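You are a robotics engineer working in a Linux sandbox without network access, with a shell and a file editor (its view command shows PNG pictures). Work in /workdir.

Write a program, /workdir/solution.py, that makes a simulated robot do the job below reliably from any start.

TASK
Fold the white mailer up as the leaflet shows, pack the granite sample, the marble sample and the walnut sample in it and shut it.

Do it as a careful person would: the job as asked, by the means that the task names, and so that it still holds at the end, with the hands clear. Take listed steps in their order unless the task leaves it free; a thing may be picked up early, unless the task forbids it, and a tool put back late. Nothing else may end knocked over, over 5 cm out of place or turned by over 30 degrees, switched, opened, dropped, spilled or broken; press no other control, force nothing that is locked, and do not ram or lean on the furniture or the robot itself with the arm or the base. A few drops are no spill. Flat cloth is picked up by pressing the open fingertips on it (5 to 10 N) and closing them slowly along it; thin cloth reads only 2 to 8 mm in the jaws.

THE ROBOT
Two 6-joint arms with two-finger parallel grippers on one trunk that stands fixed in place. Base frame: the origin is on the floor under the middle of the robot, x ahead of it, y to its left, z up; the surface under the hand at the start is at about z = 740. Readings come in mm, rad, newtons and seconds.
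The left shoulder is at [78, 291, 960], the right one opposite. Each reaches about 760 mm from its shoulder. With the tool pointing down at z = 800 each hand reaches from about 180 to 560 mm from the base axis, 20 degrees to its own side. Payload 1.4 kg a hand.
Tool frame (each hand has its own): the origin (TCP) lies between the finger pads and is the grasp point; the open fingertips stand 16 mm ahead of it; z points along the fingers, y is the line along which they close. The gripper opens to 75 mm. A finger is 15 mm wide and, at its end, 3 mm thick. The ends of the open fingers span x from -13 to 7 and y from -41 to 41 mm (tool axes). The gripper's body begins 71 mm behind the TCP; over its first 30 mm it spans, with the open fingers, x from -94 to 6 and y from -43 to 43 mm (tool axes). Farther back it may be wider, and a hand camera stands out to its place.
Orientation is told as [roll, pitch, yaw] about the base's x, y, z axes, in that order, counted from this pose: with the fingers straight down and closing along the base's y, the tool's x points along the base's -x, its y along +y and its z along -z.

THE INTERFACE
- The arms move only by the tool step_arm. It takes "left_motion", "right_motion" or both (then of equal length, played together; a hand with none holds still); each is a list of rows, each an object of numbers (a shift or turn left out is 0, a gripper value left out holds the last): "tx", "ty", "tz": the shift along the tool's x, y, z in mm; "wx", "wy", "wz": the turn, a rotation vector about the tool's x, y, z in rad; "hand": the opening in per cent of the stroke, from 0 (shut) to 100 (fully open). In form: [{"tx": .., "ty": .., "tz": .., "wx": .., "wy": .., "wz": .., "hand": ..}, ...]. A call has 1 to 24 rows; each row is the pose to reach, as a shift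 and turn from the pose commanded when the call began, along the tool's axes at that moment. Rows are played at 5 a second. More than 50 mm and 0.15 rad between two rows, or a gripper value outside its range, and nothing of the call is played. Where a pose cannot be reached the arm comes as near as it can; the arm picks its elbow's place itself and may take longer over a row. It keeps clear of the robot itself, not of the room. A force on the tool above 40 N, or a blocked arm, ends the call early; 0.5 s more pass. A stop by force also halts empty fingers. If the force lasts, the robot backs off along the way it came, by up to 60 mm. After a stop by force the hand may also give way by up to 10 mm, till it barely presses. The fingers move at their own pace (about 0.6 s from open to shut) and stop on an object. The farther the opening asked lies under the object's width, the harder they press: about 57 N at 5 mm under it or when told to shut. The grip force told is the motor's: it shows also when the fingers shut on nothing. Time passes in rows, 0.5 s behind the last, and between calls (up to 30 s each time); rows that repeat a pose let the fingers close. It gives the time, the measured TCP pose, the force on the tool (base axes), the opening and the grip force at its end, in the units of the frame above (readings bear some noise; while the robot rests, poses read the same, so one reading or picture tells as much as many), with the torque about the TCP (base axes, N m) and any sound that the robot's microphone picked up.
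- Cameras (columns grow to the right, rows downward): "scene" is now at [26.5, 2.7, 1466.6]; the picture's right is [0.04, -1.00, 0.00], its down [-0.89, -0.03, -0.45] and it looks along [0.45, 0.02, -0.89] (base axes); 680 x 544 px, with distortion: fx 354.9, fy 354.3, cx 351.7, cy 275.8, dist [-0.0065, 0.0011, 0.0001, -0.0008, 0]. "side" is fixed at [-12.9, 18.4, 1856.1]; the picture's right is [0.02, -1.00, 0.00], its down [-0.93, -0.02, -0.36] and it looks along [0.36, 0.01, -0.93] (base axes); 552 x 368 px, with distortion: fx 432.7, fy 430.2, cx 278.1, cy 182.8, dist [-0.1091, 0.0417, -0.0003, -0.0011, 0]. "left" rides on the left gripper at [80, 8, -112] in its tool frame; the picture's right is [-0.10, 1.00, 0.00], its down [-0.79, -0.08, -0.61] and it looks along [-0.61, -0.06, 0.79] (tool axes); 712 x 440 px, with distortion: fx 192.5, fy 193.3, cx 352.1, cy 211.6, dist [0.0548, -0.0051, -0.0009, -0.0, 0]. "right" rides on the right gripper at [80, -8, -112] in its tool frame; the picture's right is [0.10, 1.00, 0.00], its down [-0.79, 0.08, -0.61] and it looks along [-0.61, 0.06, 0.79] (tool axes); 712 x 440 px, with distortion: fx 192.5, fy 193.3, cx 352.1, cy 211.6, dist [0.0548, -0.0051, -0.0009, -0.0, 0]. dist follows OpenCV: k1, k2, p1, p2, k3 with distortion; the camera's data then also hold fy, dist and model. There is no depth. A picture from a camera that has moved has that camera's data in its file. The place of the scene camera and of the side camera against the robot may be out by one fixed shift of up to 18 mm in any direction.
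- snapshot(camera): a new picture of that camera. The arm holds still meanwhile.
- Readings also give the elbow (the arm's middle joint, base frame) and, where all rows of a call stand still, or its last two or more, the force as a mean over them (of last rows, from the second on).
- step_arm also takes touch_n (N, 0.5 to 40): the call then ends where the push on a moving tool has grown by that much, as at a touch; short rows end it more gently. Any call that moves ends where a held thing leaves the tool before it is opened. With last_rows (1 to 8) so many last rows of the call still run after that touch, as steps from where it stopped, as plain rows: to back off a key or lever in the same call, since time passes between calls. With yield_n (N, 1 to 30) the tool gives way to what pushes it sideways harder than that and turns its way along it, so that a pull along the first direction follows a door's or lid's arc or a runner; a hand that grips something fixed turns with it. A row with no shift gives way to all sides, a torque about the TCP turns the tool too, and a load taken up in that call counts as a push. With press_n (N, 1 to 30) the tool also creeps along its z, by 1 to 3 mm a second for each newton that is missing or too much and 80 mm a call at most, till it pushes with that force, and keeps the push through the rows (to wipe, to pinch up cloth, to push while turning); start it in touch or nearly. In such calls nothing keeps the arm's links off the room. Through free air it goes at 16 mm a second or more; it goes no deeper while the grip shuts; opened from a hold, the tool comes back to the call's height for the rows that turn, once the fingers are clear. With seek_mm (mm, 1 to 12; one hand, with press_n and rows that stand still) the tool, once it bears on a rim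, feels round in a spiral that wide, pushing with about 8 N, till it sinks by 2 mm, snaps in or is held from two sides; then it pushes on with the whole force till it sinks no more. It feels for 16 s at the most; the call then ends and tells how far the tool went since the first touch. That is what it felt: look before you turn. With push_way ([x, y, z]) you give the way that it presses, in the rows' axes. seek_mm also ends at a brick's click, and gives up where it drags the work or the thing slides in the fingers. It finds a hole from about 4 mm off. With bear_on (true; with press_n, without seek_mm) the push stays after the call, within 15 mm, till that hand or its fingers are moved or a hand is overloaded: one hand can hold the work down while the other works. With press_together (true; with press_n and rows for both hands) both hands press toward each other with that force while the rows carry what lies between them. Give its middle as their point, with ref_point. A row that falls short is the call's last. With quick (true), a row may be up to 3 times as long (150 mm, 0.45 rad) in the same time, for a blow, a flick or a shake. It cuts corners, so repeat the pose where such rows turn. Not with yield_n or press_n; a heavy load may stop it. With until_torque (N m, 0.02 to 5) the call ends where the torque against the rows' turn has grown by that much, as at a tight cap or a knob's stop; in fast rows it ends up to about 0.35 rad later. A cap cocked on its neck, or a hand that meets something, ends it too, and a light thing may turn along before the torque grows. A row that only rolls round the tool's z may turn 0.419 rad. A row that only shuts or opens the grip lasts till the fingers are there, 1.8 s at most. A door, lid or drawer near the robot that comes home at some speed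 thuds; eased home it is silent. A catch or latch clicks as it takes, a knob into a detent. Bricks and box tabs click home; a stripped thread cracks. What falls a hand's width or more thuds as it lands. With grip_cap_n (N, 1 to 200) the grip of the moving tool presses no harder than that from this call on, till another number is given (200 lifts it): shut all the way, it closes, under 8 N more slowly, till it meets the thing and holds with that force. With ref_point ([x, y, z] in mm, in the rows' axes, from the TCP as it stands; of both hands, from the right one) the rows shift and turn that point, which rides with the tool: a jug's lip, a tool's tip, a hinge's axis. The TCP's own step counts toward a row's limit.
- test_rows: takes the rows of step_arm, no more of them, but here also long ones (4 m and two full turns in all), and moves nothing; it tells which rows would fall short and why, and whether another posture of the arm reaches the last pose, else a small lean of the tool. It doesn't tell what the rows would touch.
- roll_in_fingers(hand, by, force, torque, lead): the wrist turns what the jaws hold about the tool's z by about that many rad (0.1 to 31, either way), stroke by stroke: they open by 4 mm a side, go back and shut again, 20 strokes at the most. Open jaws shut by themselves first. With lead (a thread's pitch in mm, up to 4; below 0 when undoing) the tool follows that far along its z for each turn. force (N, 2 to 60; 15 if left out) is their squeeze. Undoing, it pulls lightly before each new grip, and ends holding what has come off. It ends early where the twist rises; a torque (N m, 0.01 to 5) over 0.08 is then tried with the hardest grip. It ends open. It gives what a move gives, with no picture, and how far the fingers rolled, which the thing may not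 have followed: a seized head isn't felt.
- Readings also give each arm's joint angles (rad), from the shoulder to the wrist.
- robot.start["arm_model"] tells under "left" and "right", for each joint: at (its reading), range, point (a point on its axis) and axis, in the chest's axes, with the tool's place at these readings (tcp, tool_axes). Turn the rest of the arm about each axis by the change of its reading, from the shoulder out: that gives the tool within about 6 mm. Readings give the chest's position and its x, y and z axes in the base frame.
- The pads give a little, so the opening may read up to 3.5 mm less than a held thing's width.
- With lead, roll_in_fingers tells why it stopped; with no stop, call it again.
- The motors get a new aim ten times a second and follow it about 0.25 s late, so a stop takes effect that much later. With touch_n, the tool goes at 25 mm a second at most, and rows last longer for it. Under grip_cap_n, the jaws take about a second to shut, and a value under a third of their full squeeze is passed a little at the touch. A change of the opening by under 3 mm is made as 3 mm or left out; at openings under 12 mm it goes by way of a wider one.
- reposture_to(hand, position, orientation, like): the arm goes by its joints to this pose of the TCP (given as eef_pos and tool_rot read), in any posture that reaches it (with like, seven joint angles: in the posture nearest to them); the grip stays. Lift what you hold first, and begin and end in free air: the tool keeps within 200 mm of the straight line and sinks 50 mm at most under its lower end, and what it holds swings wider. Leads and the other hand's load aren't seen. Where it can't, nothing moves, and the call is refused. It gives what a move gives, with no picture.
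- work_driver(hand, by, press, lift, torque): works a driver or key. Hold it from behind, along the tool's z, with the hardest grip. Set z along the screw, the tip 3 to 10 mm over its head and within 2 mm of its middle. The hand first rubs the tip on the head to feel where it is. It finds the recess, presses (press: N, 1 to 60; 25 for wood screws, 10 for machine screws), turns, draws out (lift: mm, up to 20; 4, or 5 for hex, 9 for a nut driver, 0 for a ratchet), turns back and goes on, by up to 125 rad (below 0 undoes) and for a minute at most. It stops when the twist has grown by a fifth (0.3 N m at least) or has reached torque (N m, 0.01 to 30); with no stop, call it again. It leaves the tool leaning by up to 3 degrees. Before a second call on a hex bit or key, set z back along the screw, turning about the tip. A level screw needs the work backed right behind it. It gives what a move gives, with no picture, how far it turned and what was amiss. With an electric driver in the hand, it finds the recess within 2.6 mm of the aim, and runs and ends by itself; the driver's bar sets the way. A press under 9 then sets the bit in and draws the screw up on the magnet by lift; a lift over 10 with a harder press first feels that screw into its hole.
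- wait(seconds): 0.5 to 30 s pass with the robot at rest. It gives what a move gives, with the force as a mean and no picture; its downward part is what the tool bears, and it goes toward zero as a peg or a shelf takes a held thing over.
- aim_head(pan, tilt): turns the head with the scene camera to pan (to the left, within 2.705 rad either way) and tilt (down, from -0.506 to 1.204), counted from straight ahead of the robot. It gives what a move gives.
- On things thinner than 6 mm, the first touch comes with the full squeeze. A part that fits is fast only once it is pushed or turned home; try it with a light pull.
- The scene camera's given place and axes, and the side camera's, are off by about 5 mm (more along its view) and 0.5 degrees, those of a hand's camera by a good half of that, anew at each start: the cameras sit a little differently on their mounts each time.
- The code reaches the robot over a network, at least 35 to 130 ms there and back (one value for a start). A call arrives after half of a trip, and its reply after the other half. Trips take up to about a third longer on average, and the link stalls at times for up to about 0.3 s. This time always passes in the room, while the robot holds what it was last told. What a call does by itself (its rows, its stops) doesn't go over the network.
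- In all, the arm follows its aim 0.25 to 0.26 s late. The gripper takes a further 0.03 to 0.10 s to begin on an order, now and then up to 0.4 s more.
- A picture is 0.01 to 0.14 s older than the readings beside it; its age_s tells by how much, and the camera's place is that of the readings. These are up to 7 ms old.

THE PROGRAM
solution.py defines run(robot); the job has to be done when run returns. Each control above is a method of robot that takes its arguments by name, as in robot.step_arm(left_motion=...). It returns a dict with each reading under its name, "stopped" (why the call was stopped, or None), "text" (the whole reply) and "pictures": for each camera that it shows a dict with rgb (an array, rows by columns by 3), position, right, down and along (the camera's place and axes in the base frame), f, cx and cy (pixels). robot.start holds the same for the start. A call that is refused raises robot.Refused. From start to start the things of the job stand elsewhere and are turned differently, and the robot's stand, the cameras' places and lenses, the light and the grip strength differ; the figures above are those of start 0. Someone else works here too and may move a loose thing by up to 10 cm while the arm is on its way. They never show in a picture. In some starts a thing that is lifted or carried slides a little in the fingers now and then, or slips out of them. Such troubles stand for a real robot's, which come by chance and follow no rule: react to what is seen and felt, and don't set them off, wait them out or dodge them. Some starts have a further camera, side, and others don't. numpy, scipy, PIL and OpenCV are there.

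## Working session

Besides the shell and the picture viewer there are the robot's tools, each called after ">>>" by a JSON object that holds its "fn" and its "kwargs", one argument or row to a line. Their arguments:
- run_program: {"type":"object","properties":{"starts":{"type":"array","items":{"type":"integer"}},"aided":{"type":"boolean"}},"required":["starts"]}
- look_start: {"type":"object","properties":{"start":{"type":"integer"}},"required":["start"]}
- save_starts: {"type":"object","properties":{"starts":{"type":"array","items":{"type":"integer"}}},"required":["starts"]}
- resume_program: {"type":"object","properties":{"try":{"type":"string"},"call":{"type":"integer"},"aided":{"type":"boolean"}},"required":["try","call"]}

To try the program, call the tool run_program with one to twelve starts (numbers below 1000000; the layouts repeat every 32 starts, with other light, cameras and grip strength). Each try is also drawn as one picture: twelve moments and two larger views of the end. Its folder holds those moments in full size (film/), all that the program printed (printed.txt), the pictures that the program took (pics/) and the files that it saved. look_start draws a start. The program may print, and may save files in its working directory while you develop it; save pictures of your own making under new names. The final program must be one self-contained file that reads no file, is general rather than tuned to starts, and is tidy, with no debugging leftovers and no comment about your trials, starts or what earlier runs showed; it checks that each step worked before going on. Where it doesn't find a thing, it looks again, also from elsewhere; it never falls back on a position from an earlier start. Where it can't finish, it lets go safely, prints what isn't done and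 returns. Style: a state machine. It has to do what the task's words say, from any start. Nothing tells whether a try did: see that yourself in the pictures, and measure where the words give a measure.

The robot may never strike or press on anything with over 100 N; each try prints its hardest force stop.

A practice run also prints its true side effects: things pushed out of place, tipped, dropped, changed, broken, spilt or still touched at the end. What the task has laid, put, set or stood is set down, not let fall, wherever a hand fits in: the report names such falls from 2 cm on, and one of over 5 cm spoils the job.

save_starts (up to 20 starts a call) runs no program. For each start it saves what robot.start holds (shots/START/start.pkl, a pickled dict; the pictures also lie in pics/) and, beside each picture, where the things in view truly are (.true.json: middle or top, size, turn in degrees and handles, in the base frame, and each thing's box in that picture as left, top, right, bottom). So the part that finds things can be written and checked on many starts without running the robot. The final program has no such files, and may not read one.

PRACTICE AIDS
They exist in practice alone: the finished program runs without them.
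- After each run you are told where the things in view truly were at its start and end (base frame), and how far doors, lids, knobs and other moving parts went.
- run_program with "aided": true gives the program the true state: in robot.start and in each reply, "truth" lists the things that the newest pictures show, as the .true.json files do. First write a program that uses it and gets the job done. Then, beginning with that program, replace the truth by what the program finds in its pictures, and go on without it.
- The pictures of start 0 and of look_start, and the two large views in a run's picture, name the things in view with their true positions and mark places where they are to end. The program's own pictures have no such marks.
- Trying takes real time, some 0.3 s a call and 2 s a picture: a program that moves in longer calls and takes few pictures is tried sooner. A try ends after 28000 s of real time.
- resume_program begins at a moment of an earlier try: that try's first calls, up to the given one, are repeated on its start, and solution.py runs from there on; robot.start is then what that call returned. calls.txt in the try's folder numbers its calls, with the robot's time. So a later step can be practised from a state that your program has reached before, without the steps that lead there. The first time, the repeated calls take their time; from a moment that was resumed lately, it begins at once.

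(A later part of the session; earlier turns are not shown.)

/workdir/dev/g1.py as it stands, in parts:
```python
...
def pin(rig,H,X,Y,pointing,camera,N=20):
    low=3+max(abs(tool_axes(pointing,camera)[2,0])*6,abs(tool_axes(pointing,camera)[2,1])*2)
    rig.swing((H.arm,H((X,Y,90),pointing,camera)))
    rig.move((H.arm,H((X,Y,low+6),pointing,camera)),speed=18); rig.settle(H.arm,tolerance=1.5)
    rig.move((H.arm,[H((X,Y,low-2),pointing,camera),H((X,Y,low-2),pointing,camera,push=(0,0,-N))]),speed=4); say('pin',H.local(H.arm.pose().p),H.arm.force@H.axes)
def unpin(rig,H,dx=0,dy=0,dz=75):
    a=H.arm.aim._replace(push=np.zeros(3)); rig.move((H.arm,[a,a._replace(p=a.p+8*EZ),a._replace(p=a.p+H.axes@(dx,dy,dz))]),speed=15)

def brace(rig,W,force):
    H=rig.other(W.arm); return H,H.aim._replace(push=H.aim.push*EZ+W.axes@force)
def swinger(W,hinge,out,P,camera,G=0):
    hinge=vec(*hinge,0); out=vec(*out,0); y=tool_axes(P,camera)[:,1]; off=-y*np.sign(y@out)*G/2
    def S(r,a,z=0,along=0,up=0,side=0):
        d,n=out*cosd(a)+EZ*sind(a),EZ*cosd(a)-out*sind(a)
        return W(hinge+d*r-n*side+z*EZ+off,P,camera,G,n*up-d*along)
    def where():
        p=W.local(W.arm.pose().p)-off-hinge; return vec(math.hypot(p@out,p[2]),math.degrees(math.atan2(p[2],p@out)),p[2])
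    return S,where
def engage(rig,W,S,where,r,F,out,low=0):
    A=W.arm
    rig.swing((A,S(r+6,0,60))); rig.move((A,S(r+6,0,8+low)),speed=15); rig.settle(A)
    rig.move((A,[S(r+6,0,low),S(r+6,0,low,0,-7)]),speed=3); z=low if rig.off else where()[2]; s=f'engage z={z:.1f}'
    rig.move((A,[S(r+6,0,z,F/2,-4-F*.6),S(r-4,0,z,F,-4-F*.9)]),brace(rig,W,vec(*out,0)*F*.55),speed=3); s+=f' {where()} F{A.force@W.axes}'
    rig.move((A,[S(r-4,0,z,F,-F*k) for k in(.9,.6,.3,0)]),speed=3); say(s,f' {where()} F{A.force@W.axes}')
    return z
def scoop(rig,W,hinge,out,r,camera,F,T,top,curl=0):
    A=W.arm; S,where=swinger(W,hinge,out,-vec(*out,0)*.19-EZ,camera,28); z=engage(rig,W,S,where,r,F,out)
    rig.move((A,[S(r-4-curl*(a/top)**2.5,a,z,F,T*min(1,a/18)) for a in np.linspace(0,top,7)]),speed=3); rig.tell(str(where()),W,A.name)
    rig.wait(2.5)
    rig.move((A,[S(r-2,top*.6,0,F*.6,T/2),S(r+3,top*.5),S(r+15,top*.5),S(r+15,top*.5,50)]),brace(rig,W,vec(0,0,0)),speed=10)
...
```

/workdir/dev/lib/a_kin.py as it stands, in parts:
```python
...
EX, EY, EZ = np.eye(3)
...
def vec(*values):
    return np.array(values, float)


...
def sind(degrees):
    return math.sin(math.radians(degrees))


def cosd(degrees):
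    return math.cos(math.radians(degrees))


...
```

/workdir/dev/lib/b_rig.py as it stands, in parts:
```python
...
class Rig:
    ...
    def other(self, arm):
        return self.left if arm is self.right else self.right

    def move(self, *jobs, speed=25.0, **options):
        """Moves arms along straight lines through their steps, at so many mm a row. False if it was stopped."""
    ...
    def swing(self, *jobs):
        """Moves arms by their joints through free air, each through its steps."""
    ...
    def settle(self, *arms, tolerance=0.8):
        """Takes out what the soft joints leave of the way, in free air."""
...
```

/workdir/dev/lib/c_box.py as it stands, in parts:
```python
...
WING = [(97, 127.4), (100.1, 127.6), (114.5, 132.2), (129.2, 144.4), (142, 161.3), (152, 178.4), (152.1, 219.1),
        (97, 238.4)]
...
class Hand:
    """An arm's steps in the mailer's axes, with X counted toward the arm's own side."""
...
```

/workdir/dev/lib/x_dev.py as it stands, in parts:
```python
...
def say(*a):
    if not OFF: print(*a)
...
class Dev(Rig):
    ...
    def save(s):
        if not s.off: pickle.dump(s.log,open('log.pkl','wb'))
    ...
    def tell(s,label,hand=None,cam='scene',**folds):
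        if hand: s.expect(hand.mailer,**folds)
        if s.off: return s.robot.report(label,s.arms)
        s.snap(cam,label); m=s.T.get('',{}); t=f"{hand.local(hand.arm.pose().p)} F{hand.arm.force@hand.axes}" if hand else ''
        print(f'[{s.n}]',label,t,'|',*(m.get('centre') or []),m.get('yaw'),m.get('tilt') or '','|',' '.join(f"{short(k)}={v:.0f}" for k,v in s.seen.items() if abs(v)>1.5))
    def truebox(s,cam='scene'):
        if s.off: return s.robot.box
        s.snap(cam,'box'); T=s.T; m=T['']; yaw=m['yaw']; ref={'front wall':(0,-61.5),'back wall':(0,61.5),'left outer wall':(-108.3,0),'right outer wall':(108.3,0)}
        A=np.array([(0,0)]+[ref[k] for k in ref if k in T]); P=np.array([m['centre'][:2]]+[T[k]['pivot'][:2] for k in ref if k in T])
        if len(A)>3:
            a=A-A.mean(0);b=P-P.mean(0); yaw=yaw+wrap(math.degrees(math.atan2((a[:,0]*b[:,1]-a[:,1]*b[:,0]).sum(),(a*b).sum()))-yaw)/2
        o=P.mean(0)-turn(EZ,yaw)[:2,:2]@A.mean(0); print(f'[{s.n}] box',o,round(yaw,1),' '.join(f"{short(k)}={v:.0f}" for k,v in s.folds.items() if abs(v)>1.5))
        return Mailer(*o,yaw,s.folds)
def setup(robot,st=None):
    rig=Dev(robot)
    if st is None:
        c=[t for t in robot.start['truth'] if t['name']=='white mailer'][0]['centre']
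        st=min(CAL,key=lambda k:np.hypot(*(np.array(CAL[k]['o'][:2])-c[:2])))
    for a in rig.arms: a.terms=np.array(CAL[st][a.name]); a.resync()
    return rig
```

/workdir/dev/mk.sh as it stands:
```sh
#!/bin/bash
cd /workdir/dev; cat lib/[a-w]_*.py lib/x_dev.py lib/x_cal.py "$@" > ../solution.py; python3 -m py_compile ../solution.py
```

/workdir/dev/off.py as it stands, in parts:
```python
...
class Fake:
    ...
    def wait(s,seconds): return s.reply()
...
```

View /workdir/view/a.png

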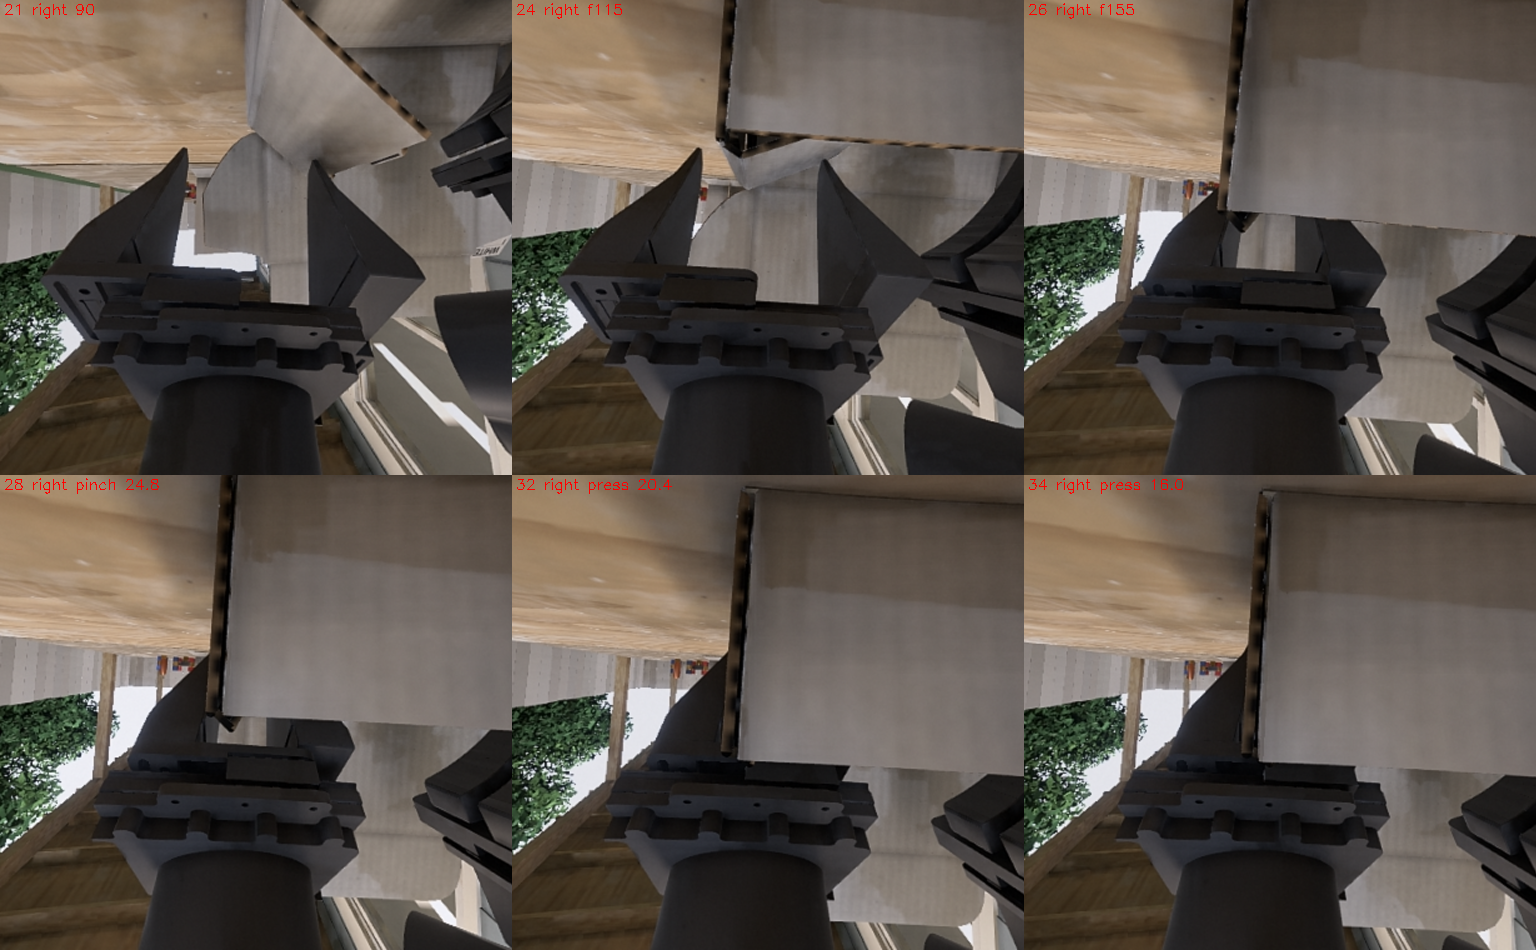

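View /workdir/runs/038_start0/film.png

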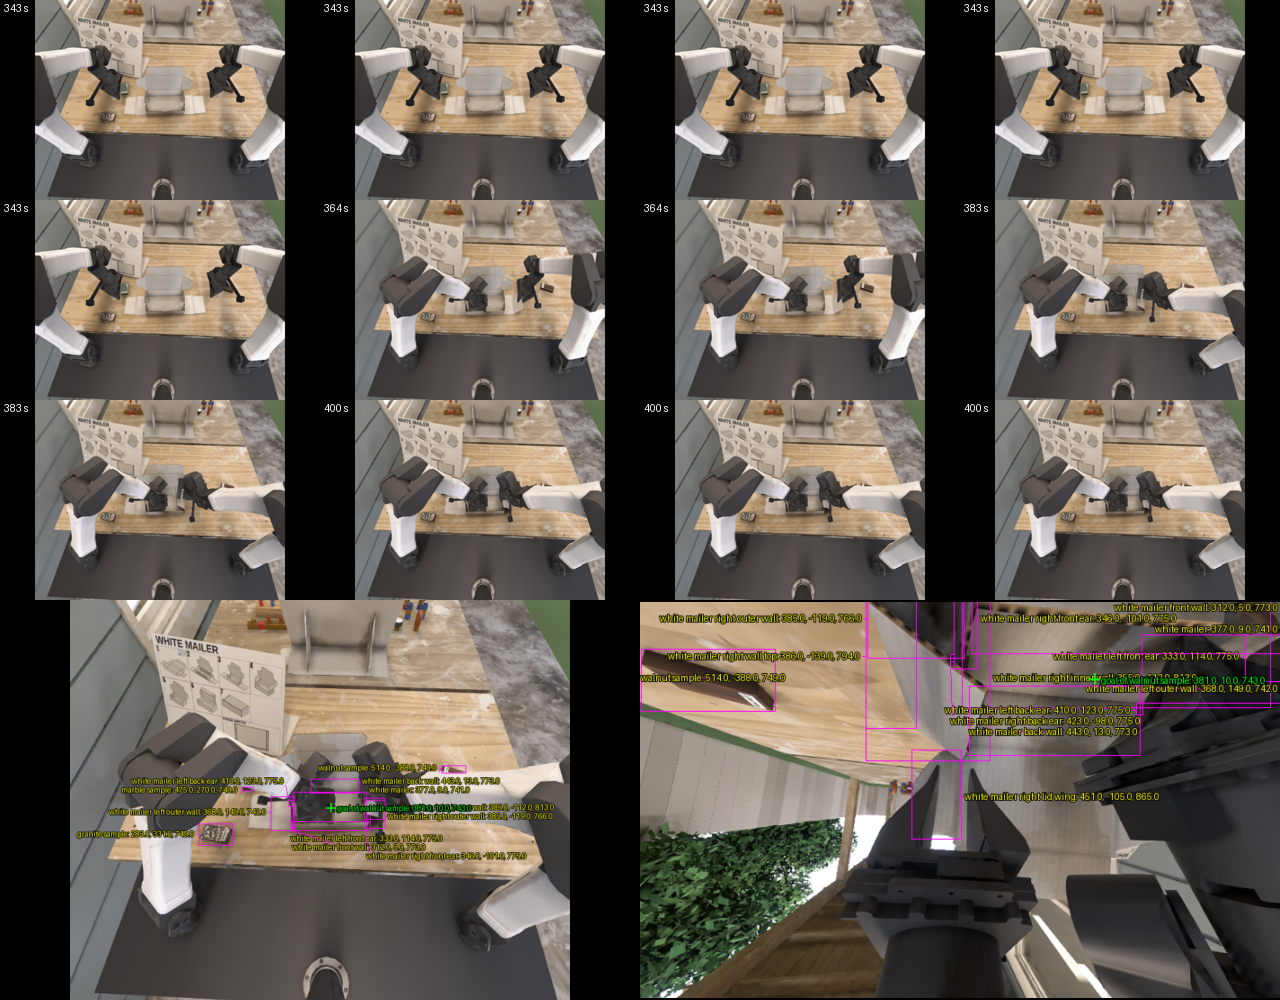

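```bash
cd /workdir; tail -42 runs/037_start0/solution.py; cat runs/037_start0/printed.txt; cat runs/036_start0/printed.txt | tail -14
```

```text
    rig.move((A,[W((85,-100,42),P,C),W((190,-100,110),P,C)]),speed=15)
    P,C=(-1,.15,-.62),(0,-1,0)
    rig.swing((A,W((220,40,150),P,C))); rig.move((A,[W((200,150,150),P,C),W((80,150,150),P,C)])); rig.move((A,W((80,62,150),P,C)),speed=12); t('back',back=92,front=84)
    rig.move((A,[W((80,120,150),P,C),W((200,120,150),P,C)]),speed=15); t('up',back=84)
def go(rig,*a,**k):
    if not rig.move(*a,**k): rig.tell('STOP'); raise SystemExit
def clamp(rig,H):
    S=lambda z,G,N=0:H((108,4,z),(0,.55,-1),(0,-1,0),G,(0,0,-N)); A=H.arm
    rig.swing((A,S(100,45))); rig.move((A,S(28,45)),speed=15); rig.settle(A,tolerance=1.5)
    rig.move((A,[S(28,12),S(28,0),S(28,0),S(28,0)]),grip_cap_n=6)
    rig.move((A,[S(20,0,5),S(6,0,10),S(4,0,14)]),speed=3); rig.move((A,[S(4,0,14)]*2),grip_cap_n=20); rig.tell('clamp %.1f'%A.gap,H,A.name,front=91,back=91)
def side(rig,box,arm,first=True):
    W,H=Hand(arm,box),Hand(rig.other(arm),box); A=arm; e=W.end
    def t(l,c=arm.name,o=0,top=0,i=0): rig.tell(l,W,c,**{e+'outer':o,e+'top':top,e+'inner':i})
    pin(rig,H,55,-15,(-.33,.15,-1),(1,0,0),22)
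    scoop(rig,W,(108.3,-10),(1,0),133,(0,-1,0),5,1.2,38,15); t('raised',top=18)
    Y=-25
    def S(x,z,p,G=0,push=(0,0,0)):
        n=vec(-sind(p),0,cosd(p)); return W(vec(x,Y,z)-n*G/2,(-cosd(p),.36*sind(p)**2,-sind(p)),(0,-1,0),G,push)
    def arc(a,p=35,G=0,r=108,N=1.5): return S(108.3+r*cosd(a)+2*sind(a),1.5+r*sind(a)-2*cosd(a),p,G,(-N*sind(a),0,N*cosd(a)))
    rig.swing((A,S(265,60,35))); go(rig,(A,[S(255,6,35),S(226,6,35)]),speed=10)
    go(rig,(A,[arc(10),arc(20),arc(35),arc(50,38,20),arc(65,48,50),arc(80,60,75),arc(95,72,75),arc(108,84,75)]),speed=9)
    if first:
        go(rig,(A,[arc(95,72,75,N=0),arc(80,60,75,N=0),arc(54,48,75,N=0)]),speed=14); unpin(rig,H,0,0,100); clamp(rig,H)
        go(rig,(A,[arc(65,48,75),arc(80,60,75),arc(95,72,75),arc(108,84,75)]),speed=9)
    t('90',o=88,top=35)
    def over(f,p,G,N=3,c=47):
        top=min(f-10,88); x,z=108.3-6.7*sind(top),64.5+6.7*cosd(top)
        return S(x-c*sind(f)+3*cosd(f),z+c*cosd(f)+3*sind(f),p,G,(-N*cosd(f),0,-N*sind(f)))
    go(rig,(A,[over(55,88,75),over(70,90,75),over(85,90,75)]),speed=6); t('f85',o=90,top=64,i=21)
    go(rig,(A,[over(100,90,75),over(115,90,72,2.5)]),speed=6); t('f115',o=90,top=72,i=43)
    go(rig,(A,[over(125,90,56,2),over(140,90,42,1),over(155,90,31,0)]),speed=5); t('f155',o=90,top=90,i=65)
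    c=S(100.5,20,90,10); go(rig,(A,[c,c]),speed=5,grip_cap_n=30); t('pinch',o=90,top=90,i=90)
    c=c._replace(grip=0); go(rig,(A,[c,c,c]),speed=5); say(A.gap); t('pinch2',o=90,top=90,i=90)
    go(rig,(A,[c._replace(push=-15*EZ)]*2),speed=5); t('press',o=90,top=90,i=90)
    rig.move((A,[c,c._replace(grip=25),c._replace(grip=25)]),grip_cap_n=200); t('open',o=90,top=90,i=90)
    rig.move((A,S(92,110,90,25))); t('free',o=90,top=90,i=90)
def run(robot):
    rig=setup(robot,0)
    try:
        box=rig.truebox(); box.folds.update({n:83 for n in PANELS if 'ear' in n},front=85,back=81,lid=4); box.folds['right wing']=23; side(rig,box,rig.right); rig.truebox()
    finally: rig.save()
[1] box [376.7   9. ] -87.0 rw=23 rfe=84 lfe=85 rbe=80
pin [ 59.5 -19.5  -0.9] [ 1.  -1.6 26. ]
engage z=-1.0 [136.3  -0.9  -2.1] F[ 8.2 -0.8 12.5]  [128.9  -0.1  -0.3] F[4.2 1.  0.4]
[14] [103.6  41.9  69.2] [171.6  -8.8  71.8] F[ 0.1  0.3 -1.6] | 377.0 9.0 741.0 -87.0  | lfe=85 front=85 lbe=77 rt=18 rfe=84 rbe=80 back=81 rw=23
[17] raised [232.9  -9.   99.6] F[-0.  -0.6 -2.8] | 377.0 9.0 741.0 -87.0  | lfe=85 front=85 lbe=77 back=81 rt=18 rw=23 lid=4
[29] clamp 2.4 [111.1  -0.5   2.8] F[ 1.4 -3.2 26.6] | 372.0 11.0 742.0 -86.0  | lfe=88 lbe=71 ri=2 rt=21 ro=46 rfe=88 front=92 back=77
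[31] 90 [113.1 -26.  103.6] F[ 3.3 -2.2  0. ] | 372.0 11.0 741.0 -86.0  | lfe=88 lbe=71 ri=6 rt=35 rfe=90 ro=90 rw=23 rbe=92
[33] f85 [ 93.7 -26.8  73.9] F[ 2.7 -2.4  2.5] | 372.0 11.0 741.0 -86.0  | lfe=88 rt=64 ri=22 lbe=71 rfe=90 ro=90 rbe=99 rw=23
[35] f115 [ 96.2 -26.2  48.5] F[ 1.5 -2.2  3.8] | 372.0 11.0 741.0 -86.0  | rt=50 rfe=96 lfe=88 ri=70 ro=91 lbe=71 rbe=95 front=92
   [36] ['stopped in row 6 (right hand): the held thing left the tool; the commanded pose is now the measured one']
   [37] ['stopped in row 1 (right hand): the held thing left the tool; the commanded pose is now the measured one']
   [38] ['stopped in row 1 (right hand): the held thing left the tool; the commanded pose is now the measured one']
[40] f155 [ 93.5 -23.4  26.8] F[ 0.3 -0.7  8.2] | 372.0 11.0 741.0 -86.0  | rfe=90 ri=110 ro=89 lfe=88 rt=43 lbe=71 rbe=89 front=91
[42] pinch [ 99.2 -22.2  24.1] F[-0.3 -3.2 10.4] | 372.0 11.0 742.0 -86.0  | rfe=90 ri=116 ro=90 lfe=88 rt=47 lbe=71 rbe=90 front=91
11.0
[44] pinch2 [103.1 -22.6  22. ] F[ 2.3 -3.9  6.1] | 372.0 11.0 741.0 -86.0  | rfe=90 ri=122 ro=90 lfe=88 rt=54 lbe=71 rbe=90 front=91
[46] press [105.6 -23.5  19.9] F[-0.9  0.8 19.7] | 372.0 11.0 742.0 -86.0  | rfe=90 ri=121 ro=90 lfe=88 rt=58 lbe=71 rbe=90 front=91
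[48] open [103.6 -22.3  20.7] F[-0.2 -2.   1.8] | 372.0 10.0 741.0 -86.0  | rfe=90 ro=90 ri=116 lfe=87 rt=52 lbe=70 rbe=90 front=91
[50] free [104.  -26.9 108. ] F[-0.6  0.1 -2.5] | 370.0 5.0 741.0 -88.0  | lfe=85 lbe=66 ri=71 rt=31 rfe=88 rw=23 ro=51 rbe=80
[51] box [370.   5.] -88.0 ri=71 rw=23 rt=31 rfe=88 lfe=85 ro=51 rbe=80 front=91 lbe=66 back=77 lid=4
[14] [104.4  41.3  68.9] [173.   -8.7  71.5] F[-0.1  0.9 -0.2] | 377.0 9.0 741.0 -87.0  | lfe=85 front=85 lbe=77 rt=20 rfe=84 rbe=80 back=81 rw=23
[17] raised [232.7  -9.7  99.8] F[-0.5 -4.  -0.4] | 377.0 9.0 741.0 -87.0  | lfe=85 front=85 lbe=77 back=81 rt=20 rw=23 lid=4
[21] 90 [110.7 -25.6 103. ] F[0.2 1.1 0.9] | 377.0 9.0 741.0 -87.0  | ri=8 lfe=85 rt=40 front=84 lbe=77 rfe=89 ro=88 back=77 rw=23 rbe=89
[23] f85 [ 91.8 -26.3  75.4] F[1.2 1.2 3.4] | 377.0 9.0 741.0 -87.0  | rt=65 ri=19 lfe=85 rfe=90 ro=90 front=84 lbe=77 rbe=98 back=78 rw=23
[25] f115 [ 95.8 -25.5  50.1] F[-0.6  0.1  5. ] | 377.0 9.0 741.0 -87.0  | rfe=90 rt=58 ri=57 ro=90 lfe=85 front=84 rbe=96 lbe=77 back=78
   [26] ['stopped in row 7 (right hand): the held thing left the tool; the commanded pose is now the measured one']
[28] f155 [ 94.8 -24.4  27.2] F[ 0.6 -0.2  8.9] | 377.0 9.0 741.0 -87.0  | rfe=90 ri=106 ro=90 rt=47 lfe=85 rbe=92 front=84 lbe=77 back=79
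[30] pinch [101.6 -23.6  23.7] F[ 2.3 -3.8  8.3] | 377.0 9.0 741.0 -87.0  | rfe=90 ri=116 ro=90 rt=51 lfe=85 rbe=90 front=84 lbe=77 back=80
10.2
[32] pinch2 [105.2 -23.6  23. ] F[-0.8  0.3  2.6] | 377.0 9.0 741.0 -87.0  | rfe=90 ri=123 ro=90 rt=55 lfe=85 rbe=90 front=84 lbe=77 back=81
[34] press [106.7 -25.1  20.9] F[ 0.7 -1.3 22.6] | 377.0 9.0 741.0 -87.0  | rfe=90 ri=121 ro=90 rt=58 lfe=85 rbe=90 front=84 lbe=77 back=82
[36] open [103.  -23.5  22.1] F[ 1.1 -1.9  1.3] | 377.0 9.0 741.0 -87.0  | rfe=90 ri=113 ro=90 rt=53 lfe=85 rbe=90 front=84 lbe=77 back=82
[38] free [105.  -25.2 108. ] F[ 0.6 -0.1 -0.9] | 377.0 9.0 741.0 -87.0  | lfe=85 ri=69 front=84 lbe=77 rt=32 rfe=84 rw=23 back=81 ro=51 rbe=80
[39] box [376.6   9. ] -86.7 ri=69 rw=23 rt=32 rfe=84 lfe=85 ro=51 rbe=80 front=84 lbe=77 back=81 lid=4
```

```bash
cd /workdir/dev; cat > g3.py <<'E'
def go(rig,*a,**k):
    if not rig.move(*a,**k): rig.tell('STOP'); raise SystemExit
def clamp(rig,H):
    S=lambda z,G,N=0:H((110,19,z),(0,.75,-1),(0,-1,0),G,(0,0,-N)); A=H.arm
    rig.swing((A,S(100,50))); rig.move((A,S(22,50)),speed=15); rig.settle(A,tolerance=1.5)
    rig.move((A,[S(22,12),S(22,0),S(22,0),S(22,0)]),grip_cap_n=8)
    S=lambda z,G,N=0:H((106,19,z),(0,.75,-1),(0,-1,0),G,(0,0,-N))
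    rig.move((A,[S(18,0,5),S(8,0,10),S(6,0,12)]),speed=3); rig.move((A,[S(6,0,12)]*2),grip_cap_n=20); rig.tell('clamp %.1f'%A.gap,H,A.name,front=91,back=91)
def side(rig,box,arm,first=True):
    W,H=Hand(arm,box),Hand(rig.other(arm),box); A=arm; e=W.end
    def t(l,c=arm.name,o=0,top=0,i=0): rig.tell(l,W,c,**{e+'outer':o,e+'top':top,e+'inner':i})
    pin(rig,H,55,-15,(-.33,.15,-1),(1,0,0),22)
    scoop(rig,W,(108.3,-10),(1,0),133,(0,-1,0),5,1.2,38,15); t('raised',top=18)
    Y=-15
    def S(x,z,p,G=0,push=(0,0,0)):
        n=vec(-sind(p),0,cosd(p)); return W(vec(x,Y,z)-n*G/2,(-cosd(p),.36*sind(p)**2,-sind(p)),(0,-1,0),G,push)
    def arc(a,p=35,G=0,r=108,N=1.5): return S(108.3+r*cosd(a)+2*sind(a),1.5+r*sind(a)-2*cosd(a),p,G,(-N*sind(a),0,N*cosd(a)))
    rig.swing((A,S(265,60,35))); go(rig,(A,[S(255,6,35),S(226,6,35)]),speed=10)
    go(rig,(A,[arc(10),arc(20),arc(35),arc(50,38,20),arc(65,48,50),arc(80,60,75),arc(95,72,75),arc(108,84,75)]),speed=9)
    if first:
        go(rig,(A,[arc(95,72,75,N=0),arc(80,60,75,N=0),arc(54,48,75,N=0)]),speed=14); unpin(rig,H,0,0,100); clamp(rig,H)
        go(rig,(A,[arc(65,48,75),arc(80,60,75),arc(95,72,75),arc(108,84,75)]),speed=9)
    t('90',o=88,top=35)
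    def over(f,p,G,N=3,c=47):
        top=min(f-10,88); x,z=108.3-6.7*sind(top),64.5+6.7*cosd(top)
        return S(x-c*sind(f)+3*cosd(f),z+c*cosd(f)+3*sind(f),p,G,(-N*cosd(f),0,-N*sind(f)))
    go(rig,(A,[over(55,88,75),over(70,90,75),over(85,90,75)]),speed=6); t('f85',o=90,top=64,i=21)
    go(rig,(A,[over(100,90,75),over(115,90,72,2.5)]),speed=6); t('f115',o=90,top=72,i=43)
    go(rig,(A,[over(125,90,56,2),over(140,90,42,1),over(155,90,31,0)]),speed=5); t('f155',o=90,top=90,i=65)
    c=S(100.5,18,90,10); go(rig,(A,[c,c]),speed=5,grip_cap_n=30); t('pinch',o=90,top=90,i=90)
    c=c._replace(grip=0); go(rig,(A,[c,c,c]),speed=5); say(A.gap); t('pinch2',o=90,top=90,i=90)
    go(rig,(A,[c._replace(push=-15*EZ)]*2),speed=5); t('press',o=90,top=90,i=90)
    rig.move((A,[c,c._replace(grip=25),c._replace(grip=25)]),grip_cap_n=200); t('open',o=90,top=90,i=90)
    rig.move((A,S(92,110,90,25))); t('free',o=90,top=90,i=90)
E
./mk.sh g1.py g2.py g3.py f9.py; python3 off.py 376.7 9 -87
```

```text
[105.   43.   71.6] [[0.3, 0.1, -0.9], [-0.2, -0.0, -1.0]]
raised [[0.3, 0.1, -0.9], [-0.2, -0.0, -1.0]]
clamp 0.0 [[0.0, 0.6, -0.8], [-0.7, 0.2, -0.7]] r table=20 l.finger~lfe l.finger~lbe
90 [[0.0, 0.6, -0.8], [-0.1, 0.3, -0.9]] r.body~tuck l.finger~lfe l.finger~lbe
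f85 [[0.0, 0.6, -0.8], [-0.0, 0.3, -0.9]] r.body~lid r.body~tuck l.finger~lfe l.finger~lbe r.finger~rw
f115 [[0.0, 0.6, -0.8], [-0.0, 0.3, -0.9]] r.body~lid l.finger~lfe l.finger~lbe r.finger~rw r.body~rw
f155 [[0.0, 0.6, -0.8], [-0.0, 0.3, -0.9]] l.finger~lfe l.finger~lbe r.finger~rfe r.finger~rw r.body~rw r.finger~ro r.finger~rt
pinch [[0.0, 0.6, -0.8], [-0.0, 0.3, -0.9]] l.finger~lfe l.finger~lbe r.finger~rfe r.finger~rw r.body~rw r.finger~ro r.finger~rt r.finger~ri
pinch2 [[0.0, 0.6, -0.8], [-0.0, 0.3, -0.9]] l.finger~lfe l.finger~lbe r.finger~rfe r.body~rw r.finger~ro r.finger~rt r.finger~ri
press [[0.0, 0.6, -0.8], [-0.0, 0.3, -0.9]] l.finger~lfe l.finger~lbe r.finger~rfe r.body~rw r.finger~ro r.finger~rt r.finger~ri
open [[0.0, 0.6, -0.8], [-0.0, 0.3, -0.9]] l.finger~lfe l.finger~lbe r.finger~rw r.body~rw
free [[0.0, 0.6, -0.8], [-0.0, 0.3, -0.9]] r.body~tuck l.finger~lfe l.finger~lbe
rows 251
```

>>> {"fn": "resume_program", "kwargs": {
  "try": "034_start0",
  "call": 154,
  "aided": true
}}

```text
start 0: the program ran to its end; ended at 419 s after 49 calls; force stops 0; side effects: sample box is still touched; sample box left front ear is still touched; sample box left back ear is still touched; sample box left side is still touched; picture: runs/039_start0/film.png
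truly, at the start (base frame, mm): white mailer middle [340.0, -38.0, 741.0], turned -83.0 degrees; granite sample middle [283.0, 331.0, 749.0], turned -8.0 degrees; white mailer inside top [344.0, -37.0, 743.0], turned -83.0 degrees; marble sample middle [475.0, 270.0, 749.0], turned -80.0 degrees; walnut sample middle [514.0, -388.0, 749.0], turned 160.0 degrees; white mailer right front ear middle [266.0, -180.0, 741.0], turned to -0.0 degrees (shut 90.0, open 0.0); white mailer right outer wall middle [358.0, -176.0, 741.0], turned to 0.0 degrees (shut 90.0, open 0.0); white mailer right wall top middle [362.0, -211.0, 741.0], turned to 0.0 degrees (shut 90.0, open 0.0); white mailer front wall middle [248.0, -49.0, 741.0], turned to 0.0 degrees (shut 90.0, open 0.0); white mailer left inner wall middle [313.0, 170.0, 741.0], turned to 0.0 degrees (shut 90.0, open 0.0); white mailer right inner wall middle [366.0, -245.0, 741.0], turned to 0.0 degrees (shut 90.0, open 0.0); white mailer left wall top middle [318.0, 136.0, 741.0], turned to 0.0 degrees (shut 90.0, open 0.0); white mailer left outer wall middle [322.0, 101.0, 741.0], turned to 0.0 degrees (shut 90.0, open 0.0); white mailer right back ear middle [448.0, -157.0, 741.0], turned to 0.0 degrees (shut 90.0, open 0.0); white mailer left front ear middle [232.0, 82.0, 741.0], turned to -0.0 degrees (shut 90.0, open 0.0); white mailer back wall middle [432.0, -26.0, 741.0], turned to -0.0 degrees (shut 90.0, open 0.0)
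truly, at the end (base frame, mm): white mailer middle [380.0, 12.0, 741.0], turned -86.0 degrees; granite sample middle [283.0, 331.0, 749.0], turned -8.0 degrees; white mailer inside top [384.0, 12.0, 743.0], turned -86.0 degrees; marble sample middle [475.0, 270.0, 749.0], turned -80.0 degrees; walnut sample middle [514.0, -388.0, 749.0], turned 160.0 degrees; white mailer left back ear middle [406.0, 119.0, 771.0], turned to 89.8 degrees (shut 90.0, open 0.0); white mailer left outer wall middle [370.0, 152.0, 742.0], turned to 0.1 degrees (shut 90.0, open 0.0); white mailer left front ear middle [335.0, 114.0, 775.0], turned to 89.4 degrees (shut 90.0, open 0.0); white mailer right inner wall middle [387.0, -92.0, 806.0], turned to 67.3 degrees (shut 90.0, open 0.0); white mailer right lid wing middle [423.0, -78.0, 865.0], turned to 99.3 degrees (shut 90.0, open 0.0); white mailer left wall top middle [368.0, 186.0, 742.0], turned to 0.5 degrees (shut 90.0, open 0.0); white mailer right wall top middle [390.0, -124.0, 801.0], turned to 46.3 degrees (shut 90.0, open 0.0); white mailer right front ear middle [350.0, -98.0, 775.0], turned to 84.5 degrees (shut 90.0, open 0.0); white mailer right outer wall middle [389.0, -111.0, 770.0], turned to 62.2 degrees (shut 90.0, open 0.0); white mailer left inner wall middle [365.0, 221.0, 742.0], turned to -0.0 degrees (shut 90.0, open 0.0); white mailer right back ear middle [421.0, -91.0, 771.0], turned to 88.5 degrees (shut 90.0, open 0.0)
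truly, parts that move: white mailer right front ear turns from 90 (shut) to 0 (open) degrees: -0 at the start, -0 to 90 on the way, 84.5 at the end; white mailer right outer wall turns from 90 (shut) to 0 (open) degrees: 0 at the start, 0 to 90.4 on the way, 62.2 at the end; white mailer right wall top turns from 90 (shut) to 0 (open) degrees: 0 at the start, 0 to 77.8 on the way, 46.3 at the end; white mailer front wall turns from 90 (shut) to 0 (open) degrees: 0 at the start, 0 to 84.9 on the way, 83.7 at the end; white mailer left inner wall turns from 90 (shut) to 0 (open) degrees: 0 at the start, 0 to 0 on the way, -0 at the end; white mailer right inner wall turns from 90 (shut) to 0 (open) degrees: 0 at the start, -1.1 to 110.9 on the way, 67.3 at the end; white mailer left wall top turns from 90 (shut) to 0 (open) degrees: 0 at the start, 0 to 0.6 on the way, 0.5 at the end; white mailer left outer wall turns from 90 (shut) to 0 (open) degrees: 0 at the start, 0 to 0.1 on the way, 0.1 at the end
[1] box [376.7   9. ] -87.0 rw=23 rfe=84 lfe=85 rbe=80
pin [ 59.3 -19.7  -0.3] [ 0.9 -0.2 27.2]
engage z=-1.3 [136.6  -0.8  -1.9] F[ 8.3 -1.7 13.1]  [128.9  -0.2  -0.4] F[ 4.1 -4.4  1.5]
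[14] [103.8  41.8  69.2] [171.9  -7.7  71.8] F[ 0.3 -1.6  0.1] | 377.0 9.0 741.0 -87.0  | lfe=85 front=85 lbe=77 rt=17 rfe=84 rbe=80 back=81 rw=23
[17] raised [233.2  -9.9  99.8] F[-0.4  0.7 -2. ] | 377.0 9.0 741.0 -87.0  | lfe=85 front=85 lbe=77 back=81 rt=17 rw=23 lid=4
[30] clamp 2.8 [112.1  12.    4. ] F[ 3.  -6.8 26.3] | 379.0 12.0 741.0 -86.0  | lbe=89 lfe=89 rt=19 ro=46 rfe=83 back=92
[32] 90 [123.  -17.1 102.1] F[ 5.5 -2.7  3.5] | 379.0 12.0 741.0 -86.0  | lbe=89 lfe=89 ri=7 rt=35 rfe=89 ro=86 rw=165 rbe=89
[34] f85 [ 97.2 -17.3  74.7] F[ 2.6 -0.7  5.9] | 379.0 12.0 741.0 -86.0  | lbe=90 rt=68 lfe=89 ri=15 rfe=90 ro=90 rbe=90 rw=172
[36] f115 [90.8 -7.6 50.5] F[-1.4  0.1  2.9] | 379.0 12.0 741.0 -86.0  | rt=75 ri=36 lbe=90 rfe=90 ro=90 lfe=89 rbe=90 rw=166
[38] f155 [ 92.6 -12.7  26.2] F[-0.8 -0.1  2.7] | 379.0 12.0 741.0 -86.0  | rfe=90 ri=75 ro=90 lbe=90 rt=78 lfe=90 rbe=90 front=84
[40] pinch [101.3 -13.5  22.2] F[-0.2  2.5  7.9] | 379.0 12.0 741.0 -86.0  | rfe=90 ri=104 ro=90 lbe=90 rt=70 lfe=90 rbe=90 front=84
8.8
[42] pinch2 [103.  -13.5  21.6] F[ 2.7 -3.1  7.7] | 379.0 12.0 741.0 -86.0  | rfe=90 ri=111 ro=90 lbe=90 rt=69 lfe=90 rbe=90 front=84
[44] press [104.1 -14.6  20.4] F[ 1.5 -2.6 21.8] | 379.0 12.0 741.0 -86.0  | rfe=90 ri=111 ro=90 lbe=90 rt=69 lfe=90 rbe=90 front=84
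[46] open [105.1 -15.5  19.2] F[-0.3 -1.2  0.7] | 379.0 12.0 741.0 -86.0  | rfe=90 ro=90 ri=104 lbe=90 rt=69 lfe=90 rbe=90 front=84
[48] free [103.7 -16.1 109.2] F[-0.9  1.6 -1.5] | 380.0 12.0 741.0 -86.0  | lbe=90 lfe=89 ri=67 rw=100 rt=46 rfe=84 ro=62 rbe=88
[49] box [380.  12.] -86.0 ri=67 rw=99 rt=46 rfe=84 lfe=89 ro=62 rbe=88 front=84 lbe=90 back=92 lid=4
```

```bash
cd /workdir/dev
cat > f9.py <<'E'
def run(robot):
    rig=setup(robot,0)
    try:
        box=rig.truebox()
        W,H=Hand(rig.right,box),Hand(rig.left,box); A=W.arm; t=lambda l,c='scene',**k:rig.tell(l,W,c,**k)
        pin(rig,H,-15,18,(-.6,-.2,-1),(1,0,0),24)
        scoop(rig,W,(32,-61.5),(0,-1),63.2,(1,0,0),13,4,23); t('raised',front=7)
        unpin(rig,H,20,0,75); pin(rig,H,22,18,(-.55,0,-1),(0,-1,0),22)
        S,where=swinger(W,(80,-61.5),(0,-1),(-.3,.25,-1),(1,0,0),28); z=engage(rig,W,S,where,62,7,(0,-1),2)
        rig.move((A,[S(59,a,z,7,5*min(1,a/15)) for a in(0,5,10,15,22,30)]),speed=4)
        rig.move((A,[S(58,45,2,5,5),S(56,60,2,2,4.5),S(53,75,2,0,4,2),S(50,90,2,0,4,2)]),speed=6)
        rig.move((A,[S(50,a,2,0,4,2) for a in(105,120,135,148)]),brace(rig,W,vec(0,-1,0)),speed=6); t('148',front=143)
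        for a,N in((152,7),(156,10),(160,14),(163,20)):
            rig.move((A,[S(50,a,2,0,N,2)]),speed=6); t(f'{a} {N} {where()}',front=a)
        rig.wait(6)
        rig.move((A,[S(50,a,2,0,0,2) for a in(150,120,100,78)]+[S(70,78),S(100,80)]),speed=12); t('free',front=80)
    finally: rig.save()
E
./mk.sh g1.py g2.py g3.py f9.py; python3 off.py 382 -1.5 -90; grep -h "outer wall" ../runs/012_start*/printed.txt | tail -3; cat ../runs/012_start0/printed.txt | tail -12
```

```text
[38.3 76.9 37.3] [[0.5, -0.2, -0.8], [-0.0, 0.2, -1.0]] hands=16
raised [[0.5, -0.2, -0.8], [-0.0, 0.2, -1.0]]
148 [[0.5, 0.0, -0.9], [-0.3, 0.2, -0.9]]
152 7 [ 55.8 151.4  26.7] [[0.5, 0.0, -0.9], [-0.3, 0.2, -0.9]]
156 10 [ 54.5 156.1  22.1] [[0.5, 0.0, -0.9], [-0.3, 0.2, -0.9]]
160 14 [ 51.4 161.6  16.2] [[0.5, 0.0, -0.9], [-0.3, 0.2, -0.9]]
163 20 [ 46.8 167.8   9.9] [[0.5, 0.0, -0.9], [-0.3, 0.2, -0.9]]
free [[0.5, 0.0, -0.9], [-0.3, 0.2, -0.9]]
rows 206
[57] end | [344.0, -45.0, 741.0] -83.0  | rt=1 ri=1 | unseen LID T rbe lw rw
0 109.7 52.6 85.6
5 110.5 62.4 96.7
10 109.6 62.8 112.7
30 109.6 63.0 148.8
60 109.8 63.3 215.3
120 110.0 63.6 343.1
peak 119.3 65.7 349.5
peak 136.8 72.4 357.4
peak 142.8 79.0 366.7
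   [111] ['stopped in row 19 (left hand): the force on the tool passed its limit at 40 N (the readings are from after the stop); the commanded pose is now the measured one']
peak 139.2 81.7 377.3
```

>>> {"fn": "resume_program", "kwargs": {
  "try": "019_start0",
  "call": 9,
  "aided": true
}}

```text
start 0: the program ran to its end; ended at 88 s after 44 calls; force stops 0; side effects: sample box is still touched; picture: runs/040_start0/film.png
truly, at the start (base frame, mm): white mailer middle [340.0, -38.0, 741.0], turned -83.0 degrees; granite sample middle [283.0, 331.0, 749.0], turned -8.0 degrees; white mailer inside top [344.0, -37.0, 743.0], turned -83.0 degrees; marble sample middle [475.0, 270.0, 749.0], turned -80.0 degrees; walnut sample middle [514.0, -388.0, 749.0], turned 160.0 degrees; white mailer right front ear middle [266.0, -180.0, 741.0], turned to -0.0 degrees (shut 90.0, open 0.0); white mailer right outer wall middle [358.0, -176.0, 741.0], turned to 0.0 degrees (shut 90.0, open 0.0); white mailer right wall top middle [362.0, -211.0, 741.0], turned to 0.0 degrees (shut 90.0, open 0.0); white mailer front wall middle [248.0, -49.0, 741.0], turned to 0.0 degrees (shut 90.0, open 0.0); white mailer left inner wall middle [313.0, 170.0, 741.0], turned to 0.0 degrees (shut 90.0, open 0.0); white mailer right inner wall middle [366.0, -245.0, 741.0], turned to 0.0 degrees (shut 90.0, open 0.0); white mailer left wall top middle [318.0, 136.0, 741.0], turned to 0.0 degrees (shut 90.0, open 0.0); white mailer left outer wall middle [322.0, 101.0, 741.0], turned to 0.0 degrees (shut 90.0, open 0.0); white mailer right back ear middle [448.0, -157.0, 741.0], turned to 0.0 degrees (shut 90.0, open 0.0); white mailer left front ear middle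 [232.0, 82.0, 741.0], turned to -0.0 degrees (shut 90.0, open 0.0); white mailer back wall middle [432.0, -26.0, 741.0], turned to -0.0 degrees (shut 90.0, open 0.0)
truly, at the end (base frame, mm): white mailer middle [384.0, -2.0, 741.0], turned -89.0 degrees; granite sample middle [283.0, 331.0, 749.0], turned -8.0 degrees; white mailer inside top [388.0, -2.0, 743.0], turned -89.0 degrees; marble sample middle [475.0, 270.0, 749.0], turned -80.0 degrees; walnut sample middle [514.0, -388.0, 749.0], turned 160.0 degrees; white mailer back wall middle [477.0, 0.0, 741.0], turned to 0.0 degrees (shut 90.0, open 0.0); white mailer front wall middle [326.0, -3.0, 773.0], turned to 95.3 degrees (shut 90.0, open 0.0); white mailer right front ear middle [308.0, -128.0, 773.0], turned to -43.7 degrees (shut 90.0, open 0.0); white mailer left outer wall middle [382.0, 138.0, 741.0], turned to 0.0 degrees (shut 90.0, open 0.0); white mailer left back ear middle [474.0, 132.0, 742.0], turned to 0.0 degrees (shut 90.0, open 0.0); white mailer left front ear middle [305.0, 122.0, 773.0], turned to -43.7 degrees (shut 90.0, open 0.0); white mailer left wall top middle [381.0, 173.0, 742.0], turned to 0.1 degrees (shut 90.0, open 0.0); white mailer right outer wall middle [386.0, -142.0, 741.0], turned to 0.0 degrees (shut 90.0, open 0.0); white mailer right wall top middle [387.0, -177.0, 742.0], turned to 0.1 degrees (shut 90.0, open 0.0); white mailer lid middle [569.0, 1.0, 741.0], turned to -0.0 degrees (shut 90.0, open 0.0); white mailer right back ear middle [478.0, -133.0, 742.0], turned to 0.0 degrees (shut 90.0, open 0.0)
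truly, parts that move: white mailer right front ear turns from 90 (shut) to 0 (open) degrees: -0 at the start, -78 to -0 on the way, -43.7 at the end; white mailer right outer wall turns from 90 (shut) to 0 (open) degrees: 0 at the start, 0 to 0 on the way, 0 at the end; white mailer right wall top turns from 90 (shut) to 0 (open) degrees: 0 at the start, 0 to 0.1 on the way, 0.1 at the end; white mailer front wall turns from 90 (shut) to 0 (open) degrees: 0 at the start, 0 to 161 on the way, 95.3 at the end; white mailer left inner wall turns from 90 (shut) to 0 (open) degrees: 0 at the start, 0 to 0 on the way, -0 at the end; white mailer right inner wall turns from 90 (shut) to 0 (open) degrees: 0 at the start, 0 to 0 on the way, -0 at the end; white mailer left wall top turns from 90 (shut) to 0 (open) degrees: 0 at the start, 0 to 0.1 on the way, 0.1 at the end; white mailer left outer wall turns from 90 (shut) to 0 (open) degrees: 0 at the start, 0 to 0 on the way, 0 at the end
[1] box [382.4  -1.5] -89.8 
pin [-10.4  15.2   0.3] [-0.6  1.9 27.2]
engage z=-0.0 [64.  -0.8 -0.8] F[  1.3 -16.8  16.6]  [57.3  1.4  1.4] F[  0.8 -11.    1.6]
[13] [57.8 22.3 21.9] [  32.2 -101.2   24.5] F[ -0.1 -13.8  -3. ] | 383.0 -1.0 741.0 -90.0  | front=19
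[16] raised [  32.2 -124.    67.2] F[-0.1  1.4 -2.7] | 383.0 -1.0 741.0 -90.0  | front=6
pin [26.1 15.1 -1.7] [ 1.6  0.3 24.3]
engage z=1.7 [65.8  1.   1.1] F[ -0.5 -12.3  22.8]  [57.7  2.9  3. ] F[ 4.3 -9.1  3.4]
[33] 148 [81.3 -9.6 35.4] F[ 1.8 -6.3 11.8] | 384.0 -2.0 741.0 -89.0  | rfe=-8 front=139 lfe=-8
[35] 152 7 [ 49.7 144.6  28.8] [81.7 -7.4 32.2] F[ 2.1 -6.1 15.8] | 384.0 -2.0 741.0 -89.0  | rfe=-18 front=144 lfe=-18
[37] 156 10 [ 49.9 148.5  26. ] [82.3 -5.4 29.4] F[ 1.2 -8.6 18.3] | 384.0 -2.0 741.0 -89.0  | rfe=-29 front=148 lfe=-29
[39] 160 14 [ 49.4 153.3  22.2] [82.1 -3.8 25.6] F[ 0.6 -4.4 20.2] | 384.0 -2.0 741.0 -89.0  | rfe=-50 front=154 lfe=-50
[41] 163 20 [ 49.3 160.2  16.7] [82.2 -1.5 20.1] F[ 2.3 -7.3 21.3] | 384.0 -2.0 741.0 -89.0  | rfe=-77 front=161 lfe=-77
[44] free [ 80.7 -66.5 101.3] F[ 0.7 -0.2 -1.7] | 384.0 -2.0 741.0 -89.0  | front=95 rfe=-44 lfe=-44
```

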